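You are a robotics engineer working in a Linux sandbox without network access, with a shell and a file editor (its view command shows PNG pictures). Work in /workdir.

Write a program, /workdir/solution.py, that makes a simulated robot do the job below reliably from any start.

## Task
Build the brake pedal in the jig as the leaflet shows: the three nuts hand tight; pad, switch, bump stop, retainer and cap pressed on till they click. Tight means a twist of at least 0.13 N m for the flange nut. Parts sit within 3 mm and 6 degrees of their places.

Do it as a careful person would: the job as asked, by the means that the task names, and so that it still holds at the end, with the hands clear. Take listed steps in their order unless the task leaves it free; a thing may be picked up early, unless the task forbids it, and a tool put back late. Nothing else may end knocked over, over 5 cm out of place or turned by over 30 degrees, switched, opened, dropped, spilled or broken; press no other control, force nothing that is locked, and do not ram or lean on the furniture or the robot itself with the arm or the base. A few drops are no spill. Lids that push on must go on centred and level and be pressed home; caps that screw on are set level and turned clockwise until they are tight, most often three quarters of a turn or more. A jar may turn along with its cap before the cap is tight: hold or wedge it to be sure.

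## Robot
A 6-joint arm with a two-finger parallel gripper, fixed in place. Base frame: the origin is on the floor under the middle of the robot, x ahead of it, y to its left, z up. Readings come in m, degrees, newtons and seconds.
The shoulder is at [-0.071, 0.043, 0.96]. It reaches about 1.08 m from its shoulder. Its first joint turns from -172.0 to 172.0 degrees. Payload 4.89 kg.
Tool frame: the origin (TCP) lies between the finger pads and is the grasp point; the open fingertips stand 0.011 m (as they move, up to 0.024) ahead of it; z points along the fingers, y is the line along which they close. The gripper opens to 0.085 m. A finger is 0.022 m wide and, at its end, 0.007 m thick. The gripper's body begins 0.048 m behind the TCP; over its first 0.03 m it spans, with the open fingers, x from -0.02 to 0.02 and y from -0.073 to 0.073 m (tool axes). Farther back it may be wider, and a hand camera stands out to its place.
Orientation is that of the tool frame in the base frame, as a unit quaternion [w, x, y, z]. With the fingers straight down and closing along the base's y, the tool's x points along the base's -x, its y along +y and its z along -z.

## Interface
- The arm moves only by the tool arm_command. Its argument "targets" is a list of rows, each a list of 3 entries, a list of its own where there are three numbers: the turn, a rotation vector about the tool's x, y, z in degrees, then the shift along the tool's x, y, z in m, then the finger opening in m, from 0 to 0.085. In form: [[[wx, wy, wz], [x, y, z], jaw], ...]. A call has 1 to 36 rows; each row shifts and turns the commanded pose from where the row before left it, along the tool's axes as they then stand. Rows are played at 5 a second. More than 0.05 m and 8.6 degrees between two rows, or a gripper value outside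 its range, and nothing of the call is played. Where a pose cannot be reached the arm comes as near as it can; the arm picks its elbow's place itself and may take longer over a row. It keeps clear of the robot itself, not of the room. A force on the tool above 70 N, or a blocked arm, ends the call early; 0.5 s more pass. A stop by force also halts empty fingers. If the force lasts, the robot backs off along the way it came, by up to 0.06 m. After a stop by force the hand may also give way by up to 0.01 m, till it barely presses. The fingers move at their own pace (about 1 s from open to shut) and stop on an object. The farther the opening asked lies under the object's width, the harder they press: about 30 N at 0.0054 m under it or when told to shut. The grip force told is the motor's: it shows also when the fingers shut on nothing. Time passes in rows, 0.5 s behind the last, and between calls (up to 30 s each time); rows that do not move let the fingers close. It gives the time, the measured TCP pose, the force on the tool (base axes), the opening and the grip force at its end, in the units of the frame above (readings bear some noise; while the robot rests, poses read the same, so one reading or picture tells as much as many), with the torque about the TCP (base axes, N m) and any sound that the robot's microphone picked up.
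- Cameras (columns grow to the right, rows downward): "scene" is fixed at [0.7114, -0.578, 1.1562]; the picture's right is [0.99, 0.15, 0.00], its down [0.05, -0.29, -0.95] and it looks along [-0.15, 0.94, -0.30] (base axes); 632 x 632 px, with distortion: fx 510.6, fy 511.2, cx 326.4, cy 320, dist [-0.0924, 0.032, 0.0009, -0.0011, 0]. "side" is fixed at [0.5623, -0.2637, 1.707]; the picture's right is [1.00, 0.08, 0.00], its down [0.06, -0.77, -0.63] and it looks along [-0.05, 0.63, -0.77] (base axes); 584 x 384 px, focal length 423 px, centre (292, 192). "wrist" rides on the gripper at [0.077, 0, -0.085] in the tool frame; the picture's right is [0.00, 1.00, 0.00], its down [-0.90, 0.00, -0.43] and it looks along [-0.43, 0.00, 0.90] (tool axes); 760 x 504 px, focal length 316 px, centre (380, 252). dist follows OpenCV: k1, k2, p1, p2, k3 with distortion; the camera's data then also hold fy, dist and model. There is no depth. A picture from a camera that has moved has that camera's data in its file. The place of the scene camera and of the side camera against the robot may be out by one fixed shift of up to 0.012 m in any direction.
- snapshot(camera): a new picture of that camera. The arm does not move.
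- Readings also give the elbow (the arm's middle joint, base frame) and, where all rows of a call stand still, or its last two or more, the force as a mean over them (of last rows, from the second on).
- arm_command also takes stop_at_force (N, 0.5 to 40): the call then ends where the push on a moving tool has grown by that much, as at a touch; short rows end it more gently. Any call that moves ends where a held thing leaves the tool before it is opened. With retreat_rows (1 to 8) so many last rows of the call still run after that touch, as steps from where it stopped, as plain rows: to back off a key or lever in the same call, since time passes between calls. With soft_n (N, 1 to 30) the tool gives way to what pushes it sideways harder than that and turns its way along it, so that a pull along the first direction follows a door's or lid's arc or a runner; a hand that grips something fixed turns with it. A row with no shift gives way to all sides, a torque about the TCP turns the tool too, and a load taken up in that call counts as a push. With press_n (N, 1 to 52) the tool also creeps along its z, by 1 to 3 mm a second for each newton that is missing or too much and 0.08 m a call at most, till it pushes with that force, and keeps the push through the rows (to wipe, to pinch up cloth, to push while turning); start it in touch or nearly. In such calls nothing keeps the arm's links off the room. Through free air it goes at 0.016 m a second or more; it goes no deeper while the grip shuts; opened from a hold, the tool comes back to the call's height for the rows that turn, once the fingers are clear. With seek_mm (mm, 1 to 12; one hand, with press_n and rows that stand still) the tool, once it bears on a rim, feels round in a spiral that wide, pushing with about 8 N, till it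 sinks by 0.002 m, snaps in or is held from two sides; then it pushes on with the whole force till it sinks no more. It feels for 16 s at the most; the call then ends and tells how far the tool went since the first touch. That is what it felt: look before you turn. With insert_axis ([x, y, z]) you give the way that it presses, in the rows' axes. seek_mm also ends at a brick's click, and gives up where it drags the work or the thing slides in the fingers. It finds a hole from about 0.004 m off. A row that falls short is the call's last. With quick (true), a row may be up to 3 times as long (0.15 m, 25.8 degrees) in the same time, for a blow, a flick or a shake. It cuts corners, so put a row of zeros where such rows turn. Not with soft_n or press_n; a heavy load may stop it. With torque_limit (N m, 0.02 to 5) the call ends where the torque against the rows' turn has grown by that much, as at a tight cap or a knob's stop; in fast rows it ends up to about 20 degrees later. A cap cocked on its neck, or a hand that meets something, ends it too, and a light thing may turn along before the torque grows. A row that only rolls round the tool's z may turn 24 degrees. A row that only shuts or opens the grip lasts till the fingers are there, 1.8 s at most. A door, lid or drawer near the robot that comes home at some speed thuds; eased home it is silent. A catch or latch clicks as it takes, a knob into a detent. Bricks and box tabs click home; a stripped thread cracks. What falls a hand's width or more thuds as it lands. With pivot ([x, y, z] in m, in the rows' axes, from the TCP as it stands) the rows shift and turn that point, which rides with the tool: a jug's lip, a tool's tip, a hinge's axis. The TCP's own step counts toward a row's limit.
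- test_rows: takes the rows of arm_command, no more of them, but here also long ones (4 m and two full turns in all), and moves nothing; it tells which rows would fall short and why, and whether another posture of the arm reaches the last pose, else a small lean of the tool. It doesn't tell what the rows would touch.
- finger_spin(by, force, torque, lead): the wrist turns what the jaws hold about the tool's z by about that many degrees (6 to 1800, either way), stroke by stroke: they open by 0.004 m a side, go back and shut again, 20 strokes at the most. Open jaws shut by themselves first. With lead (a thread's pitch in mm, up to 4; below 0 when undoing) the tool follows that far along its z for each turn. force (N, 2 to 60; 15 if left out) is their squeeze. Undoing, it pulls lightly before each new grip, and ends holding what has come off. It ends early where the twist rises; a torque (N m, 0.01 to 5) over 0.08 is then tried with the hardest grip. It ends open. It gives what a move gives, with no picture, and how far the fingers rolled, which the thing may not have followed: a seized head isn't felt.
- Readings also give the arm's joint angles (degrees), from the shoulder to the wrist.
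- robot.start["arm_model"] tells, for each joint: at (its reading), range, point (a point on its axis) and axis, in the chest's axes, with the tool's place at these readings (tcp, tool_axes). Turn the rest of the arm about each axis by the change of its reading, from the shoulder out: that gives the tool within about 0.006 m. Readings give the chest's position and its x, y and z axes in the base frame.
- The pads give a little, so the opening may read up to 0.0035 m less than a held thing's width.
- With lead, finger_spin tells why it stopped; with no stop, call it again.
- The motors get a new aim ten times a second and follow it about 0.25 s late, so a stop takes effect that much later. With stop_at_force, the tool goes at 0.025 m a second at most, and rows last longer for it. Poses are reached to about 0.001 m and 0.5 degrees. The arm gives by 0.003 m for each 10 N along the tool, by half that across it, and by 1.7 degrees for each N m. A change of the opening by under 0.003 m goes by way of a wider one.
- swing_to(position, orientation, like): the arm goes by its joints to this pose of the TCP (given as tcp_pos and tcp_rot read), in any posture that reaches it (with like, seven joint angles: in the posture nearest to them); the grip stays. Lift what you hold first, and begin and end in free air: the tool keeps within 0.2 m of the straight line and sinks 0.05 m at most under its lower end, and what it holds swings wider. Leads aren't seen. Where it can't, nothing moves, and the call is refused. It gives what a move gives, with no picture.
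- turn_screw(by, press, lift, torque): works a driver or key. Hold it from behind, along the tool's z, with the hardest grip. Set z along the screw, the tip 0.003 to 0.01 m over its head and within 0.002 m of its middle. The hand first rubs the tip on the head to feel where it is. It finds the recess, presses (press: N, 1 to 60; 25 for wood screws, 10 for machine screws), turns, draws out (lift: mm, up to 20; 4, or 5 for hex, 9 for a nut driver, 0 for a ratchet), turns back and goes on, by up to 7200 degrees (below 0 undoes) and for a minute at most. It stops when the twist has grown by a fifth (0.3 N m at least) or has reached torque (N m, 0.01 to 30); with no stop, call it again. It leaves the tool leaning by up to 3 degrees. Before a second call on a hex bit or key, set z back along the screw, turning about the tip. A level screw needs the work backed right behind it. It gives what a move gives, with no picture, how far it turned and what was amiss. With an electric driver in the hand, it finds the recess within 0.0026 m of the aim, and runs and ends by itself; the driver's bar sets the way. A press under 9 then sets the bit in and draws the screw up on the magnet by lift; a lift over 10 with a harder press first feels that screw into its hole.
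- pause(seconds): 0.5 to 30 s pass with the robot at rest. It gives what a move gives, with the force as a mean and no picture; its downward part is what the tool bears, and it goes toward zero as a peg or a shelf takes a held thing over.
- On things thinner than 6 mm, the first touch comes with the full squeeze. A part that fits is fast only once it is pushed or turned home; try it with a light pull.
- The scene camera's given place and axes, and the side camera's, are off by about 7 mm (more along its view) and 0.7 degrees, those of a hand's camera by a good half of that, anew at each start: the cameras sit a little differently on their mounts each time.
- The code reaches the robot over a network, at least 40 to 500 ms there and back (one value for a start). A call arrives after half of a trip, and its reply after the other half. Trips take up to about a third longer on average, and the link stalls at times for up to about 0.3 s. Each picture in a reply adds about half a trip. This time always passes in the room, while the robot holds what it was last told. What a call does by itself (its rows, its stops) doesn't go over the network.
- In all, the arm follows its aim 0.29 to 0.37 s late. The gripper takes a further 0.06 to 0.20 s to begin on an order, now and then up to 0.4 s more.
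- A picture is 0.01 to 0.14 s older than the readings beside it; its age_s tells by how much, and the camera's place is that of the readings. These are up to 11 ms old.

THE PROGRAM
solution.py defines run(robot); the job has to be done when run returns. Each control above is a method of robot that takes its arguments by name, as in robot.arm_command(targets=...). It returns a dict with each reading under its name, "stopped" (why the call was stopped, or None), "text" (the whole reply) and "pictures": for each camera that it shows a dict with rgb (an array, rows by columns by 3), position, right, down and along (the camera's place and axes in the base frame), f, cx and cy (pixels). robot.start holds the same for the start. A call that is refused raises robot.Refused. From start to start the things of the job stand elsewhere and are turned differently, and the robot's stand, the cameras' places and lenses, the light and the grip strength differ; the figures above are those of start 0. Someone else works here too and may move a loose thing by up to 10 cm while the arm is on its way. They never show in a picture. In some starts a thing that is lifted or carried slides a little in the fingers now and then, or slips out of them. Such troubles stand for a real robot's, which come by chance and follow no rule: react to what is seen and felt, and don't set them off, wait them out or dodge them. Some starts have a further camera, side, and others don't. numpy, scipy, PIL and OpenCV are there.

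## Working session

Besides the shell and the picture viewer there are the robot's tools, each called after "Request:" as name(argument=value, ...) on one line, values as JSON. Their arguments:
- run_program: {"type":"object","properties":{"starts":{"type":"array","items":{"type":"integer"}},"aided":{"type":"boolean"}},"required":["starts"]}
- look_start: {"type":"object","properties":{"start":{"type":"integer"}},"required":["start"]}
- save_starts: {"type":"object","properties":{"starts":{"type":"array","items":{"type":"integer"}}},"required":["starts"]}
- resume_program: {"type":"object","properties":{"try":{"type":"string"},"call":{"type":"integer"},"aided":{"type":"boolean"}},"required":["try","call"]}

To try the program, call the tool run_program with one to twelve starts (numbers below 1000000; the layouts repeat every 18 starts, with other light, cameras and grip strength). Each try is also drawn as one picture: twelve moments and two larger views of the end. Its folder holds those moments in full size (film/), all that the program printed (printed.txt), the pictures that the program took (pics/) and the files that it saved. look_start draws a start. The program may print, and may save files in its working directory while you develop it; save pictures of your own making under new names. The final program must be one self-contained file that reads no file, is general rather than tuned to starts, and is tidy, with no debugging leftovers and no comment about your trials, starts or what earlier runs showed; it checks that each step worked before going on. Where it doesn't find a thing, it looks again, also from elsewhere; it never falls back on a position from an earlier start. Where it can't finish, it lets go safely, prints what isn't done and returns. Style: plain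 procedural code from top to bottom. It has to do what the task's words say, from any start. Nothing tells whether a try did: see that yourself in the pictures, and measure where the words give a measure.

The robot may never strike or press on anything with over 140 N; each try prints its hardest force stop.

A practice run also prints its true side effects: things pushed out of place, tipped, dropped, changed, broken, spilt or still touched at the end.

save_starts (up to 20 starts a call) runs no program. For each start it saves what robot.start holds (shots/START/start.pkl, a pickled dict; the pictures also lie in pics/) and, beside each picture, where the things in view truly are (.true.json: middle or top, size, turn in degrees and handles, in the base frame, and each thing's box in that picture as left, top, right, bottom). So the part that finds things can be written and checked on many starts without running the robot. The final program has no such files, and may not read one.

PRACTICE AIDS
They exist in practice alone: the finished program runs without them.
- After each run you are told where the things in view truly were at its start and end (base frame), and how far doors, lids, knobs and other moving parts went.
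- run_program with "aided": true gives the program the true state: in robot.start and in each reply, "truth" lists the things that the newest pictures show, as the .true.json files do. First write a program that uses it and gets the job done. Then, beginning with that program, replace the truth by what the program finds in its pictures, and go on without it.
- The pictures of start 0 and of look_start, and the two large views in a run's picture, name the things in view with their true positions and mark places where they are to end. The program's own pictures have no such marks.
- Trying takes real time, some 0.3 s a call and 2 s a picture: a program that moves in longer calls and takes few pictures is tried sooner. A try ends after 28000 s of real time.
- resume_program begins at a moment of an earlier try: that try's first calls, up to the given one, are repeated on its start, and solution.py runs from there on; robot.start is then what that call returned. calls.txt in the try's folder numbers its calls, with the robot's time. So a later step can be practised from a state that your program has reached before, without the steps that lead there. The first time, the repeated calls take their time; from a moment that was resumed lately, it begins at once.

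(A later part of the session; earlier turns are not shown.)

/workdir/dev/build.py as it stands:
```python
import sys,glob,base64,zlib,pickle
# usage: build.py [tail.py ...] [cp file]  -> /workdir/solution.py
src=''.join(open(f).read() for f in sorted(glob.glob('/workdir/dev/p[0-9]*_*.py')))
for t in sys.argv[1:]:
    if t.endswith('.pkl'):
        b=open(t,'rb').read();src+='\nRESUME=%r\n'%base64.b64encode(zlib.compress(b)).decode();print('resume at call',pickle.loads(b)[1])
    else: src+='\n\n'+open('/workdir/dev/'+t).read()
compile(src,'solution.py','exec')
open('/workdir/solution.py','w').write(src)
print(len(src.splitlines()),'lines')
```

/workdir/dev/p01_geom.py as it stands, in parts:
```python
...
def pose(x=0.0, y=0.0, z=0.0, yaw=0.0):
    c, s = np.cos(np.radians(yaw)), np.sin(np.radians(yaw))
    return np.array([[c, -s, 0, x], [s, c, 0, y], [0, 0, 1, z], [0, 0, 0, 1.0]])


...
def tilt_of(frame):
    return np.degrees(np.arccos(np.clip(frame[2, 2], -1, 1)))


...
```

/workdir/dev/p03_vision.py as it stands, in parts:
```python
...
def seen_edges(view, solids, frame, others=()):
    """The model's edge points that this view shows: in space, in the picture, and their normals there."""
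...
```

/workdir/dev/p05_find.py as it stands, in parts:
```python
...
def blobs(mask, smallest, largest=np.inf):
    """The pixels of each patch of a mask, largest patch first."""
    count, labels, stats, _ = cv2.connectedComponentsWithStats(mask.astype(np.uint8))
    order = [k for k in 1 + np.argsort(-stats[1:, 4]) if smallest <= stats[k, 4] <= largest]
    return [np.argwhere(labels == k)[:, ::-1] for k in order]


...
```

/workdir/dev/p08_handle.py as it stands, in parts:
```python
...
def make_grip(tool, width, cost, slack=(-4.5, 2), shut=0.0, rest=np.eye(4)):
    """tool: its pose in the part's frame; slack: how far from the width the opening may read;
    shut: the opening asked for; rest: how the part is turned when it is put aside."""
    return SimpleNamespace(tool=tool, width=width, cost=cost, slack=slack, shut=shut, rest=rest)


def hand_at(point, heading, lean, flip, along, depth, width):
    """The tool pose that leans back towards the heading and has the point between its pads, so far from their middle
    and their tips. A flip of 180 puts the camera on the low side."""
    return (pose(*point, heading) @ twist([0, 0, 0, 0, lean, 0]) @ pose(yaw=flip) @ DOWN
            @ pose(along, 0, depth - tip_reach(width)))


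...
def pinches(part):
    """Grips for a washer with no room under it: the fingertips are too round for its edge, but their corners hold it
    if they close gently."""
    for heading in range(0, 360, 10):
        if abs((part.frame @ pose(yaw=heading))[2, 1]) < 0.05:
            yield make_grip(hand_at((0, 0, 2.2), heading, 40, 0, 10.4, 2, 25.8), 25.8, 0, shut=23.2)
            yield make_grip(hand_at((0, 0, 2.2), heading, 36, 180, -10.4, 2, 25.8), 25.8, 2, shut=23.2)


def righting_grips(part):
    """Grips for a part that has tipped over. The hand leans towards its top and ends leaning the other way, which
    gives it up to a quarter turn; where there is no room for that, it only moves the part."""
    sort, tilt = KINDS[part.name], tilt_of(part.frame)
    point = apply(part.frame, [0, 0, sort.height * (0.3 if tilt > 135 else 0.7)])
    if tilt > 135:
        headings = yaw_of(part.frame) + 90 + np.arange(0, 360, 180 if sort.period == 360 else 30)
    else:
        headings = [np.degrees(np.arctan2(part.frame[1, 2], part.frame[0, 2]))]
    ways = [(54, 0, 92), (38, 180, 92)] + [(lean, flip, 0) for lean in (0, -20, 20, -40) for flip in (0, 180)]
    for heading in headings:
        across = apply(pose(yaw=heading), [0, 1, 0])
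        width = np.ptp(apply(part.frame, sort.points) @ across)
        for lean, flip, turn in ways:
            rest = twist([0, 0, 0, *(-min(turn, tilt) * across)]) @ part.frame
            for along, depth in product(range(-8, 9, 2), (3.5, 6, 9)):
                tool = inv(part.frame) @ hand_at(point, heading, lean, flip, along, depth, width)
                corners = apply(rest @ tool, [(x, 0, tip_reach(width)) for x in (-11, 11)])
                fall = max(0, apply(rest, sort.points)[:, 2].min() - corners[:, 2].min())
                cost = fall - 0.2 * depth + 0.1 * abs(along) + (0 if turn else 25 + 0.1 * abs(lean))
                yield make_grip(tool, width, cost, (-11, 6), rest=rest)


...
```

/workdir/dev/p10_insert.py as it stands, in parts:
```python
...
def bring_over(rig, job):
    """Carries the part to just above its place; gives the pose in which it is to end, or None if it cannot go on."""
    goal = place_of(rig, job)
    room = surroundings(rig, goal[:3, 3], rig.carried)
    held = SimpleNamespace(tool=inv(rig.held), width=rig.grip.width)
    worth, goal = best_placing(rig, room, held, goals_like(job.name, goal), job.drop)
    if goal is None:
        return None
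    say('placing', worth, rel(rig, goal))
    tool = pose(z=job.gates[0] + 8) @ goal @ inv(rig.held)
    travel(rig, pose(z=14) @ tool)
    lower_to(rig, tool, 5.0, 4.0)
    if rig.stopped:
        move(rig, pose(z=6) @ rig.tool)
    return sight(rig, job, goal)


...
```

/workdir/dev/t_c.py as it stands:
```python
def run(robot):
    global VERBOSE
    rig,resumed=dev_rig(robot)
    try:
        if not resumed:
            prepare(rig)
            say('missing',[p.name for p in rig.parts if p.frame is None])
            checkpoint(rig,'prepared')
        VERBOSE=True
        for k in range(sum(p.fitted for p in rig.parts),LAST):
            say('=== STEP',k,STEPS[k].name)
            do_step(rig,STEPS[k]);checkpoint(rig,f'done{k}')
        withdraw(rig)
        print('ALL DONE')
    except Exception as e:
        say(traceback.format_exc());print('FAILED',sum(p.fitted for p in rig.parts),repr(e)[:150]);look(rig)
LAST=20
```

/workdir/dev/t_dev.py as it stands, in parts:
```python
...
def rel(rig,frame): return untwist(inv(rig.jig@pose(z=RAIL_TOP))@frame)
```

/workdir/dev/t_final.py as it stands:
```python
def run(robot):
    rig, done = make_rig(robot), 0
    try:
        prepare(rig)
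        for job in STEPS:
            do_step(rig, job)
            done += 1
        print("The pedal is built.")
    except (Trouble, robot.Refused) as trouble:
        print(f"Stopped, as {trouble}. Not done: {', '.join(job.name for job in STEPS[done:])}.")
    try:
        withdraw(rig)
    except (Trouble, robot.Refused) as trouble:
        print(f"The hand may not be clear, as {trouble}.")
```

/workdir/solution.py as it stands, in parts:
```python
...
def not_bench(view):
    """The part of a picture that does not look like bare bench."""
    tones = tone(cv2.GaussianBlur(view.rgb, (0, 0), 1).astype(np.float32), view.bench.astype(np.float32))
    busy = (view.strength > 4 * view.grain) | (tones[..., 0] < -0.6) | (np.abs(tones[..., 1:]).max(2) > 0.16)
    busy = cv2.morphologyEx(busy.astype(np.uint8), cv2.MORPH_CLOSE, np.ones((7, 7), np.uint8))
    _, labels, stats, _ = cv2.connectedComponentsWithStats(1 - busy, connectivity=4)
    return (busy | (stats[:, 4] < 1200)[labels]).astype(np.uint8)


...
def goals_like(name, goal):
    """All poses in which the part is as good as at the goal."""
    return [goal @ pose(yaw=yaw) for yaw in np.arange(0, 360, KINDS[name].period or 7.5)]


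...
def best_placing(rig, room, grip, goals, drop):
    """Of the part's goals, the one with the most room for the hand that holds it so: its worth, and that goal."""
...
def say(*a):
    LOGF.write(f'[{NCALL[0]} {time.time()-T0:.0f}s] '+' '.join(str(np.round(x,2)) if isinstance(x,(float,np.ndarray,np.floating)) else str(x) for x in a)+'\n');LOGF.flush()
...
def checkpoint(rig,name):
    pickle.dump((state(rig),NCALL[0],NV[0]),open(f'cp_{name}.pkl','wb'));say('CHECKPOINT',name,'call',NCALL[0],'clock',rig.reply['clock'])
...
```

```bash
cd /workdir/dev; cp -r /workdir/dev /tmp/dev_bak8; cat t_d.py; cat t_drop.py; cat t_f.py; cat st.sh; python --version; ls /workdir/runs | tail -30
```

```text
def run(robot):
    global VERBOSE
    rig,resumed=dev_rig(robot)
    job=STEPS[1]
    part=next_part(rig,job) if False else [p for p in rig.parts if p.name=='washer' and p.frame is None][0]
    look_again(rig,part,place_of(rig,job));VERBOSE=True
    home=rig.jig@pose(345,-95,0)
    for rep in range(4):
      for lean,along,depth,shut in [(47,10.4,2,23.2),(47,10.4,3,23.2),(47,10.4,3,21.8),(50,10.4,3,22.5),(50,10.4,3,19),(40,10.4,2,23.2),(40,10.4,3.2,23.2)]:
        z=0.4+depth*np.cos(np.radians(lean))+(11-along)*np.sin(np.radians(lean))
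        grips=[make_grip(hand_at((0,0,z),h,lean,0,along,depth,25.8),25.8,0,shut=shut) for h in range(0,360,10) if abs((part.frame@pose(yaw=h))[2,1])<0.05]
        part.failed=[];f0=part.frame;part.seen=f0[:3,3]
        grip=choose_grip(rig,part,grips);res='nogrip'
        try:
            if grip:
                res='missed'
                if grasp(rig,part,grip):
                    res=f'w{rig.width:.1f} f{rig.reply["grip_force"]:.1f}';t0=rig.tool
                    lift(rig);res+=' lifted'
                    travel(rig,pose(-150,100,130)@t0@pose(yaw=0));res+=' carried'
                    travel(rig,pose(z=25)@t0);res+=f' back w{rig.width:.1f} f{rig.reply["grip_force"]:.1f}'
                    v=look(rig);fr,sc=pose_in_hand(rig,v,things(rig));res+=f' turned {turn_between(fr,v.tool@rig.held):.0f} sc {sc:.2f}'
                    lower_to(rig,pose(z=2)@t0);let_go(rig);lift(rig)
        except Slipped:
            res+=' SLIP';free_hand(rig)
        print(lean,along,depth,shut,round(tilt_of(f0)),res)
        part.frame=None
        vs=close_views(rig,part.seen*[1,1,0]+[0,0,rig.jig[2,3]],190,[np.degrees(to_polar(rig.tool)[1])])
        f,s=match(vs,'washer',KINDS['washer'].rests[0],(*part.seen[:2],rig.jig[2,3]),30,things(rig))
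        if s>0.5: part.frame=f
        else: look_again(rig,part,place_of(rig,job))
        if part.frame is None: print('lost');return
DROP=[None]
_play=play
def play(rig,frames,**options):
    if DROP[0] is not None and rig.carried and not options:
        if DROP[0]<len(frames):
            k=DROP[0];DROP[0]=None;frames=frames[:k+2][-36:];k=max(0,len(frames)-2)
            steps=[untwist(inv(a)@b) for a,b in zip([rig.tool,*frames],frames)]
            rows=[[s[3:].tolist(),(s[:3]/1000).tolist(),(rig.jaw if i<k else min(85,rig.grip.width+8))/1000] for i,s in enumerate(steps)]
            take_reading(rig,rig.robot.arm_command(targets=rows));rig.jaw=rig.grip.width+8
            say('DROPPED',rig.carried.name,rel(rig,rig.tool@rig.held))
            raise Slipped('dropped')
        DROP[0]-=len(frames)
    return _play(rig,frames,**options)
def arm_drop(rig,job,rng):
    part=min([p for p in rig.parts if p.name==job.name and not p.fitted and p.frame is not None],key=lambda p:gap(p.frame,place_of(rig,job)),default=None)
    far=gap(part.frame,place_of(rig,job)) if part else 300
    DROP[0]=int(rng.integers(3,10+max(far/35,6)))
def run(robot):
    global VERBOSE
    rig,resumed=dev_rig(robot)
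    rng=np.random.default_rng(int(abs(sum(robot.start['tcp_pos']))*1e5))
    which=set(rng.permutation(20)[:NDROP].tolist());print('drops',sorted(which))
    try:
        if not resumed:
            prepare(rig)
            say('missing',[p.name for p in rig.parts if p.frame is None])
            checkpoint(rig,'prepared')
        VERBOSE=True
        for k in range(sum(p.fitted for p in rig.parts),LAST):
            say('=== STEP',k,STEPS[k].name)
            if k in which and not (resumed and rig.carried is None and lost(rig)): arm_drop(rig,STEPS[k],rng)
            do_step(rig,STEPS[k]);DROP[0]=None;checkpoint(rig,f'done{k}')
        withdraw(rig)
        print('ALL DONE')
    except Exception as e:
        say(traceback.format_exc());print('FAILED',sum(p.fitted for p in rig.parts),repr(e)[:150]);look(rig)
LAST=20;NDROP=8
#!/bin/bash
# st.sh RUN STEP [N]: short log of one step
grep -v '  >\|  view\|Traceback\|File \|\^\^\|raise \|^ *[a-z_]* *[=(]\|^$\|CHECKP\|MISHAP\|run_path\|^ \|moved\|  gate\|  fed' /workdir/runs/$1/log.txt | awk "/=== STEP/{p=0} /=== STEP $2 /{p=1} p" | sed -e "s/np.float64//g; s/  */ /g; s/'under.*'opening/'op/; s/\(\.[0-9]\)[0-9][0-9][0-9]*/\1/g; s/ [0-9]*s\]/]/" | cut -c1-130 | head -${3:-40}
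Python 3.13.15
028_start17
029_start17
030_start17
031_start0
031_start1
031_start12
031_start14
031_start17
031_start6
031_start7
031_start8
032_start12
033_start10
033_start15
033_start16
033_start18
033_start22
033_start27
033_start3
033_start30
034_start19
034_start20
034_start21
034_start23
034_start24
034_start26
034_start28
034_start31
035_start28
036_start26
```

```bash
cd /workdir/dev; python - <<'E'
s=open('p08_handle.py').read()
old=s[s.index('    for heading in range(0, 360, 10):\n        if abs((part.frame @ pose(yaw=heading))'):s.index('def righting_grips')]
new='''    ways = [(40, 0, 0), (36, 180, 2)] if tilt_of(part.frame) > 5 else [(47, 0, 0), (40, 0, 7), (36, 180, 9)]
    for heading, (lean, flip, cost) in product(range(0, 360, 10), ways):
        if abs((part.frame @ pose(yaw=heading))[2, 1]) < 0.05:
            tool = hand_at((0, 0, 2.2), heading, lean, flip, -10.4 if flip else 10.4, 2, 25.8)
            yield make_grip(tool, 25.8, cost, shut=23.2)


'''
open('p08_handle.py','w').write(s.replace(old,new))
E
cat > tidy.py <<'E'
# builds the final solution.py: pieces + t_final.py without say()/checkpoint() statements
import ast,glob,re,sys
src=''.join(open(f).read() for f in sorted(glob.glob('/workdir/dev/p[0-9]*_*.py')))+'\n\n'+open('/workdir/dev/t_final.py').read()
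tree=ast.parse(src);drop=set()
for n in ast.walk(tree):
    if isinstance(n,ast.Expr) and isinstance(n.value,ast.Call) and getattr(n.value.func,'id','') in('say','checkpoint'):
        drop|=set(range(n.lineno,n.end_lineno+1))
src=''.join(l for k,l in enumerate(src.splitlines(True),1) if k not in drop)
tree=ast.parse(src)
names=[n.id for n in ast.walk(tree) if isinstance(n,ast.Name) and isinstance(n.ctx,ast.Load)]
for n in tree.body:
    defs=[n.name] if isinstance(n,(ast.FunctionDef,ast.ClassDef)) else [t.id for a in getattr(n,'targets',[]) for t in ast.walk(a) if isinstance(t,ast.Name)] or [(a.asname or a.name) for a in getattr(n,'names',[])]
    for d in defs:
        if d not in names and d!='run': print('unused',d)
    if isinstance(n,ast.FunctionDef):
        st={x.id for x in ast.walk(n) if isinstance(x,ast.Name) and isinstance(x.ctx,ast.Store)}|{a.arg for x in ast.walk(n) if isinstance(x,ast.arguments) for a in x.args}
        ld={x.id for x in ast.walk(n) if isinstance(x,ast.Name) and isinstance(x.ctx,ast.Load)}
        if st-ld-{'_'}: print('unused local',n.name,st-ld-{'_'})
import builtins
known=set(dir(builtins))|{x.id for x in ast.walk(tree) if isinstance(x,ast.Name) and isinstance(x.ctx,ast.Store)}|{x.name for x in ast.walk(tree) if isinstance(x,(ast.FunctionDef,ast.ClassDef,ast.ExceptHandler))}|{a.arg for x in ast.walk(tree) if isinstance(x,ast.arguments) for a in x.args+[x.kwarg,x.vararg] if a}|{(a.asname or a.name) for x in ast.walk(tree) if isinstance(x,(ast.Import,ast.ImportFrom)) for a in x.names}
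print('undefined',set(names)-known)
print('long',[k for k,l in enumerate(src.splitlines(),1) if len(l)>124])
open('/workdir/solution.py','w').write(src);print(len(src.splitlines()),'lines')
E
python tidy.py; cat p01_geom.py p03_vision.py | grep -v '^$' | head -330
```

```text
unused local scan {'pixels'}
unused local blobs {'count'}
unused local bring_over {'worth'}
undefined set()
long [1365, 1422, 1833]
1962 lines
# ---------------------------------------------------------------- poses
def pose(x=0.0, y=0.0, z=0.0, yaw=0.0):
    c, s = np.cos(np.radians(yaw)), np.sin(np.radians(yaw))
    return np.array([[c, -s, 0, x], [s, c, 0, y], [0, 0, 1, z], [0, 0, 0, 1.0]])
def twist(six):
    """The pose made of a shift (first three numbers) and a rotation vector (last three)."""
    result = np.eye(4)
    result[:3, :3] = cv2.Rodrigues(np.radians(np.array(six[3:], float)))[0]
    result[:3, 3] = six[:3]
    return result
def untwist(frame):
    return np.r_[frame[:3, 3], Rotation.from_matrix(frame[:3, :3]).as_rotvec(degrees=True)]
def inv(frame):
    return np.linalg.inv(frame)
def apply(frame, points):
    return np.asarray(points, float) @ frame[:3, :3].T + frame[:3, 3]
def yaw_of(frame):
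    return np.degrees(np.arctan2(frame[1, 0], frame[0, 0]))
def tilt_of(frame):
    return np.degrees(np.arccos(np.clip(frame[2, 2], -1, 1)))
def wrap(angle, period=360.0):
    return (angle + period / 2) % period - period / 2
def gap(a, b):
    """The level distance between two poses."""
    return np.hypot(*(a[:2, 3] - b[:2, 3]))
def turn_between(a, b):
    return np.linalg.norm(untwist(inv(a) @ b)[3:])
ALONG_Y = twist([0, 0, 0, -90, 0, 0])     # lays a solid's axis along y
UPRIGHT = twist([0, 0, 0, 90, 0, 0])      # stands an outline up in the x-z plane
# ---------------------------------------------------------------- solids and their edges
GRAIN = 0.2      # cell size of the rasters that tell a solid's inside
SPACING = 1.5    # distance between the points that stand for an edge
def circle(x, y, radius, count=None):
    count = count or int(np.clip(4 * radius, 16, 56))
    angles = (np.arange(count) + 0.5) * 2 * np.pi / count
    return np.c_[x + radius * np.cos(angles), y + radius * np.sin(angles)]
def rectangle(x0, x1, y0, y1, rounding=0.0):
    if not rounding:
        return np.array([(x0, y0), (x1, y0), (x1, y1), (x0, y1)], float)
    centres = [(x1 - rounding, y1 - rounding), (x0 + rounding, y1 - rounding),
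               (x0 + rounding, y0 + rounding), (x1 - rounding, y0 + rounding)]
    angles = np.radians(np.arange(0, 91, 22.5))
    return np.vstack([np.c_[np.cos(angles + k * np.pi / 2), np.sin(angles + k * np.pi / 2)] * rounding + centre
                      for k, centre in enumerate(centres)])
def line_points(a, b, spacing=SPACING):
    """Rows of (point, direction) along a straight edge."""
    a, b = np.asarray(a, float), np.asarray(b, float)
    length = np.linalg.norm(b - a)
    count = max(1, int(length / spacing + 0.37))
    shares = (np.arange(count)[:, None] + 0.5) / count
    return np.hstack([a + shares * (b - a), np.tile((b - a) / length, (count, 1))])
def loop_points(loop, z, spacing=SPACING):
    return np.vstack([line_points([*a, z], [*b, z], spacing) for a, b in zip(loop, np.roll(loop, -1, 0))])
def raster(loops):
    """The inside of an outline with holes, a little shrunk so that no edge hides itself."""
    corner = loops[0].min(0) - 1
    width, height = ((loops[0].max(0) + 1 - corner) / GRAIN).astype(int) + 1
    cells = np.zeros((height, width), np.uint8)
    cv2.fillPoly(cells, [np.round((loop - corner) / GRAIN * 16).astype(np.int32) for loop in loops], 1, shift=4)
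    return corner, cv2.erode(cells, np.ones((3, 3), np.uint8)).astype(bool)
def make_solid(at, profile, edges, loops, low, high):
    return SimpleNamespace(at=at, profile=profile, edges=np.vstack(edges), outline=loops[0], cells=raster(loops),
                           low=low, high=high, centre=apply(at, (low + high) / 2), size=np.linalg.norm(high - low) / 2)
def slab(outline, z0, z1, holes=(), at=np.eye(4), spacing=SPACING):
    """An outline with round holes (x, y, radius), drawn up from z0 to z1."""
    outline = np.asarray(outline, float)
    loops = [outline] + [circle(*hole) for hole in holes]
    edges = [loop_points(loop, z, spacing) for loop in loops for z in (z0, z1)]
    before, after = outline - np.roll(outline, 1, 0), np.roll(outline, -1, 0) - outline
    straight = (before * after).sum(1) / np.linalg.norm(before, axis=1) / np.linalg.norm(after, axis=1)
    edges += [line_points([*p, z0], [*p, z1], spacing) for p in outline[straight < 0.8]]
    return make_solid(at, None, edges, loops, np.r_[outline.min(0), z0], np.r_[outline.max(0), z1])
def box(x0, x1, y0, y1, z0, z1, **options):
    return slab(rectangle(x0, x1, y0, y1), z0, z1, **options)
def turned(profile, at=np.eye(4)):
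    """A solid of revolution about z, from its closed profile of (radius, z) corners."""
    profile = np.asarray(profile, float)
    edges = [loop_points(circle(0, 0, radius), z, 9) for radius, z in profile if radius > 0]
    outer, (z0, z1) = profile[:, 0].max(), (profile[:, 1].min(), profile[:, 1].max())
    solid_axis = np.c_[np.where(profile[:, 0] > 0, profile[:, 0], -1), profile[:, 1]]
    return make_solid(at, profile, edges, [solid_axis], np.array([-outer, -outer, z0]), np.array([outer, outer, z1]))
def tube(inner, outer, z0, z1, at=np.eye(4)):
    return turned([(inner, z0), (outer, z0), (outer, z1), (inner, z1)], at)
def pin(radius, z0, z1, tip_radius, tip_length, at=np.eye(4)):
    return turned([(0, z0), (radius, z0), (radius, z1 - tip_length), (tip_radius, z1), (0, z1)], at)
def thimble(radius, height, top_radius, taper, bore, depth):
    return turned([(bore, 0), (radius, 0), (radius, height - taper), (top_radius, height), (0, height), (0, depth),
                   (bore, depth)])
def wire(a, b, radius):
    """A straight length of round wire, of which only the outline shows."""
    at, length = pose(*a), np.linalg.norm(np.subtract(b, a))
    at[:3, :3] = Rotation.align_vectors([np.subtract(b, a)], [[0, 0, 1]])[0].as_matrix()
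    return SimpleNamespace(**{**vars(tube(0, radius, 0, length, at)), "edges": line_points([0, 0, 0], [0, 0, length])})
def coil(radius, thickness, z0, z1, first, last):
    """A helix of wire from one angle to another: its end turns, and a plain wall between them."""
    def point(angle):
        return apply(pose(yaw=angle), [1.01 * radius, 0, z0 + (z1 - z0) * (angle - first) / (last - first)])
    wall = tube(radius - 0.4 * thickness, radius + 0.45 * thickness, z0 + thickness, z1 - thickness)
    wall.edges = np.vstack([loop_points(circle(0, 0, radius), z, 9) for z in (z0 + 1.5 * thickness, z1 - 1.5 * thickness)])
    angles = np.r_[first + np.arange(0, 360, 30), last - np.arange(30, 361, 30)]
    return [wall] + [wire(point(angle), point(angle + 30), thickness / 2) for angle in angles]
def outline_points(solid, eye):
    """The lines along which a solid of revolution turns away from the eye (in the solid's frame)."""
    lines = []
    distance, bearing = np.hypot(eye[0], eye[1]), np.arctan2(eye[1], eye[0])
    for (r0, z0), (r1, z1) in zip(solid.profile, np.roll(solid.profile, -1, 0)):
        if z1 - z0 < 1 or min(r0, r1) <= 0:
            continue
        cosine = (r0 + (r1 - r0) * (eye[2] - z0) / (z1 - z0)) / max(distance, 1e-6)
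        if abs(cosine) < 0.95:
            for angle in (bearing + np.arccos(cosine), bearing - np.arccos(cosine)):
                c, s = np.cos(angle), np.sin(angle)
                lines.append(line_points([r0 * c, r0 * s, z0], [r1 * c, r1 * s, z1]))
    return lines
def edge_points(solids, eye):
    """All edge points of a model and their directions, as seen from the eye (in the model's frame)."""
    points, directions = [], []
    for solid in solids:
        rows = [solid.edges]
        if solid.profile is not None:
            rows += outline_points(solid, apply(inv(solid.at), eye))
        rows = np.vstack(rows)
        points.append(apply(solid.at, rows[:, :3]))
        directions.append(rows[:, 3:] @ solid.at[:3, :3].T)
    return np.vstack(points), np.vstack(directions)
def hidden(points, eye, things):
    """Which points lie behind any of the things, each a pair of (solids, pose)."""
    result = np.zeros(len(points), bool)
    steps = (np.arange(20) + 0.5) / 20
    if not len(points):
        return result
    middle = points.mean(0)
    size, sight = np.linalg.norm(points - middle, axis=1).max(), eye - middle
    for solids, frame in things:
        for solid in solids:
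            centre = apply(frame, solid.centre) - middle
            if np.linalg.norm(centre - np.clip(centre @ sight / (sight @ sight), 0, 1) * sight) > size + solid.size:
                continue
            back = inv(frame @ solid.at)
            start = apply(back, points)
            ray = apply(back, eye) - start + 1e-9
            a, b = (solid.low + 0.15 - start) / ray, (solid.high - 0.15 - start) / ray
            enter, leave = np.maximum(np.minimum(a, b).max(1), 0), np.minimum(np.maximum(a, b).min(1), 1)
            k = np.flatnonzero((enter < leave) & ~result)
            if not len(k):
                continue
            shares = enter[k, None] + (leave - enter)[k, None] * steps
            inner = start[k, None] + ray[k, None] * shares[..., None]
            if solid.profile is not None:
                inner = np.dstack([np.hypot(inner[..., 0], inner[..., 1]), inner[..., 2]])
            corner, cells = solid.cells
            index = np.clip(np.round((inner[..., :2] - corner) / GRAIN), 0, np.array(cells.shape[::-1]) - 1).astype(int)
            result[k] = cells[index[..., 1], index[..., 0]].any(1)
    return result
# ---------------------------------------------------------------- pictures
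def picture_pose(picture):
    frame = np.eye(4)
    frame[:3, :3] = Rotation.from_matrix(np.c_[picture["right"], picture["down"], picture["along"]]).as_matrix()
    frame[:3, 3] = np.array(picture["position"]) * 1000
    return frame
def bench_colour(rgb, smooth):
    """The colour of the light grey, smooth ground in the clear part of a picture."""
    colours = rgb[:270][smooth[:270]].astype(float)
    grey = colours[np.ptp(colours, axis=1) <= max(0.22, np.percentile(np.ptp(colours, axis=1) / (colours.max(1) + 1), 30))
                   * (colours.max(1) + 1)]
    return np.median(grey[grey.sum(1) >= 0.6 * np.percentile(grey.sum(1), 75)], 0)
def make_view(picture, tool, mount, jaw):
    """A picture of the hand camera, with what is needed to lay models over it."""
    image = cv2.GaussianBlur(np.sqrt(picture["rgb"].astype(np.float32) * 255), (0, 0), 0.6)
    dx, dy = (cv2.Sobel(image, cv2.CV_32F, *order) / 8 for order in ((1, 0), (0, 1)))
    strength = np.sqrt((dx * dx + dy * dy).mean(2))
    grain = max(1.0, 1.5 * float(np.percentile(strength, 35)))
    # Edge directions as doubled angles, so that clutter cancels out; all clear edges count alike.
    field = np.dstack([(dx * dx - dy * dy).mean(2), (2 * dx * dy).mean(2)])
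    field /= (strength ** 2 + (3 * grain) ** 2)[..., None]
    return SimpleNamespace(rgb=picture["rgb"], image=image, strength=strength, grain=grain, field=field, tool=tool,
                           camera=tool @ mount, jaw=jaw, f=picture["f"], centre=np.array([picture["cx"], picture["cy"]]),
                           bench=bench_colour(picture["rgb"], strength < 2 * grain))
def project(view, points):
    local = apply(inv(view.camera), points)
    return local[..., :2] / np.maximum(local[..., 2:], 1) * view.f + view.centre
def ground(view, pixels, z):
    """Where the rays through these pixels meet the level z."""
    pixels = np.asarray(pixels, float)
    rays = np.concatenate([(pixels - view.centre) / view.f, np.ones_like(pixels[..., :1])], -1) @ view.camera[:3, :3].T
    return view.camera[:3, 3] + rays * (z - view.camera[2, 3]) / np.minimum(rays[..., 2:], -1e-3)
def in_sight(view, points):
    """Which points lie inside the picture and are not behind the hand."""
    pixels = project(view, points)
    inside = ((pixels > 3) & (pixels < np.array(view.rgb.shape[1::-1]) - 4)).all(1)
    start, eye = apply(inv(view.tool), points).T[:, None], (inv(view.tool) @ view.camera)[:3, 3, None, None]
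    blocks = hand_blocks(view.jaw)[:-2].T[..., None]
    margins = np.where(np.arange(blocks.shape[1]) < 2, 0.5, 2.0)[:, None]
    a, b = (blocks[0::2] - margins - start) / (eye - start), (blocks[1::2] + margins - start) / (eye - start)
    return inside & (np.maximum(np.minimum(a, b).max(0), 0) >= np.minimum(np.maximum(a, b).min(0), 1)).all(0)
def sample(image, pixels):
    pixels = np.asarray(pixels, np.float32)
    return cv2.remap(image, pixels[..., 0], pixels[..., 1], cv2.INTER_LINEAR)
def silhouette(view, things):
    """The part of the picture that these things cover, each a pair of (solids, pose)."""
    mask = np.zeros(view.rgb.shape[:2], np.uint8)
    for solids, frame in things:
        for solid in solids:
            points = apply(frame @ solid.at, solid.edges[:, :3])
            points = points[apply(inv(view.camera), points)[:, 2] > 10]
            if len(points):
                cv2.fillConvexPoly(mask, cv2.convexHull(np.round(project(view, points)).astype(np.int32)), 1)
    return mask
def seen_edges(view, solids, frame, others=()):
    """The model's edge points that this view shows: in space, in the picture, and their normals there."""
    eye = view.camera[:3, 3]
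    points, directions = edge_points(solids, apply(inv(frame), eye))
    points, directions = apply(frame, points), directions @ frame[:3, :3].T
    rays = (points - eye) / np.linalg.norm(points - eye, axis=1, keepdims=True)
    keep = (np.abs((rays * directions).sum(1)) < 0.97) & in_sight(view, points)
    keep[keep] = ~hidden(points[keep], eye, [(solids, frame), *others])
    points, directions = points[keep], directions[keep]
    pixels = project(view, points)
    normals = (project(view, points + 0.1 * directions) - pixels)[:, ::-1] * [1, -1]
    return points, pixels, normals / np.linalg.norm(normals, axis=1, keepdims=True)
def edges_across(view, pixels, normals, width):
    """The picture's edges along each normal: how far off they are, and a weight for each."""
    steps = np.arange(-width - 1, width + 1.01, 0.5)
    line = pixels[:, None] + normals[:, None] * steps[:, None]
    beside = (normals[:, ::-1] * [1, -1])[:, None]
    profile = sum(sample(view.image, line + k * beside) for k in (-1, 0, 1)) / 3
    slope = np.sqrt(((profile[:, 2:] - profile[:, :-2]) ** 2).mean(2))
    slope = ndimage.convolve1d(slope, [0.25, 0.5, 0.25], axis=1)
    left, middle, right = slope[:, :-2], slope[:, 1:-1], slope[:, 2:]
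    offsets = steps[2:-2] + np.clip(0.25 * (left - right) / np.minimum(left - 2 * middle + right, -1e-6), -0.5, 0.5)
    weights = np.clip((middle - 1.5 * view.grain) / (7 * view.grain), 0, 1) * (1 + middle / 60)
    return offsets, np.where((middle >= left) & (middle > right), weights, 0)
def edge_motion(view, points, normals, about):
    """How far each edge point moves along its normal in the picture for each of the six moves of a frame."""
    local = apply(inv(view.camera), points)
    pull = np.c_[normals, -(normals * local[:, :2]).sum(1) / local[:, 2]] * view.f / local[:, 2:]
    pull = pull @ view.camera[:3, :3].T @ about[:3, :3]
    return np.hstack([pull, np.radians(np.cross(apply(inv(about), points), pull))])
def best_step(motion, offsets, weights, stiffness, drawn_to, blur):
    """The change of the unknowns that brings the model's edges onto those of the picture."""
    step = np.zeros(motion.shape[1])
    for _ in range(6):
        match = weights * np.exp(-0.5 * ((offsets - (motion @ step)[:, None]) / blur) ** 2)
        match /= match.sum(1, keepdims=True) + 0.3
        normal = motion.T @ (motion * match.sum(1)[:, None]) + np.diag(stiffness)
        step = np.linalg.solve(normal, motion.T @ (match * offsets).sum(1) + stiffness * drawn_to)
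    return step
def agreement(views, solids, frame, others=()):
    """How well the model's edges lie on edges of the pictures (0 to 1), and how many of them show."""
    scores = [np.zeros(0)]
    for view in views:
        _, pixels, normals = seen_edges(view, solids, frame, others)
        if len(pixels):
            offsets, weights = edges_across(view, pixels, normals, 2)
            field = sample(view.field, pixels[None])[0]
            aligned = field[:, 0] * (normals[:, 0] ** 2 - normals[:, 1] ** 2) + 2 * field[:, 1] * normals.prod(1)
            aligned = np.clip(aligned / (np.linalg.norm(field, axis=1) + 1e-3), 0, 1)
            scores.append((np.minimum(2 * weights, 1) * np.exp(-0.5 * (offsets / 0.9) ** 2)).max(1) * aligned)
    scores = np.concatenate(scores)
    return float(scores.sum() / max(len(scores), 25)), len(scores)
def fit(views, solids, frame, spread, others=(), about=None, blurs=(2.5, 1.5, 1.0, 0.7)):
    """Moves a model onto the pictures' edges. spread tells how far it may be off in each move of `about`."""
    about = pose(*frame[:3, 3]) if about is None else about
    stiffness = 4 / np.maximum(np.array(spread, float), 1e-3) ** 2
    moved = np.zeros(6)
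    result = frame
    for blur in blurs:
        rows = []
        for view in views:
            points, pixels, normals = seen_edges(view, solids, result, others)
            if len(points):
                rows.append((edge_motion(view, points, normals, about @ twist(moved)),
                             *edges_across(view, pixels, normals, round(2 + 2.5 * blur))))
        if not rows:
            break
        step = best_step(*map(np.vstack, zip(*rows)), stiffness, -moved, blur)
        moved = untwist(twist(moved) @ twist(step))
        result = about @ twist(moved) @ inv(about) @ frame
    return result
def scan(view, solids, frame, radius, yaws=(0,), others=(), about=(0, 0, 0)):
    """Slides the model level within the radius, at each of these turns about a point of it, to where it fits best."""
    centre = apply(frame, about)
    pixel = np.linalg.norm(centre - view.camera[:3, 3]) / view.f
    step = max(1.5 * pixel, radius / 20)
    field = cv2.GaussianBlur(view.field, (0, 0), 0.6 * step / pixel)
    shifts = np.mgrid[-20:21, -20:21].reshape(2, -1).T * step
    shifts = shifts[np.hypot(*shifts.T) <= radius]
    lens = np.array([[view.f, 0, 0], [0, view.f, 0], [*view.centre, 1]])
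    slides = (shifts @ view.camera[:2, :3] @ lens).T.astype(np.float32)[..., None]
    best, best_score = frame, -1.0
    for yaw in yaws:
        trial = pose(*centre, yaw) @ pose(*-centre) @ frame
        points, pixels, normals = seen_edges(view, solids, trial, others)
        if len(points) < 10:
            continue
        thinned = slice(None, None, len(points) // 200 + 1)
        points, normals = points[thinned], normals[thinned]
        u, v, w = (apply(inv(view.camera), points) @ lens).T.astype(np.float32)[:, None] + slides
        found = cv2.remap(field, u / w, v / w, cv2.INTER_LINEAR)
        wanted = np.c_[normals[:, 0] ** 2 - normals[:, 1] ** 2, 2 * normals.prod(1)].astype(np.float32)
        scores = found.reshape(len(shifts), -1) @ wanted.ravel() / (len(points) + 10)
        if scores.max() > best_score:
            best, best_score = pose(*shifts[scores.argmax()]) @ trial, float(scores.max())
    return best
```

```bash
cd /workdir/dev; python - <<'E'
import re
def sub(f,a,b):
    s=open(f).read();assert a in s,(f,a);open(f,'w').write(s.replace(a,b))
sub('p03_vision.py','points, pixels, normals = seen_edges(view, solids, trial, others)','points, _, normals = seen_edges(view, solids, trial, others)')
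sub('p05_find.py','count, labels, stats, _ =','_, labels, stats, _ =')
sub('p10_insert.py','''    worth, goal = best_placing(rig, room, held, goals_like(job.name, goal), job.drop)''','''    _, goal = best_placing(rig, room, held, goals_like(job.name, goal), job.drop)''')
sub('p10_insert.py',"say('placing', worth, rel(rig, goal))","say('placing', rel(rig, goal))")
E
python tidy.py; sed -n '1365p;1422p;1833p' ../solution.py; python build.py t_dev.py t_c.py
```

```text
undefined set()
long [1365, 1422, 1833]
1962 lines
        tool = next((tool for tool in tools if within_reach(rig, tool, 25) and clearance(room, pose(z=-10) @ tool, hand) > 5),
        if cv2.pointPolygonTest(solid.outline.astype(np.float32), apply(inv(frame), [*point[:2], frame[2, 3]])[:2], False) > 0:
    tool = max(tools, key=lambda tool: reachable(tool) * (2 + clearance(room, tool, hand) - abs(arm_posture(tool)[1]) / 180))
2032 lines
```

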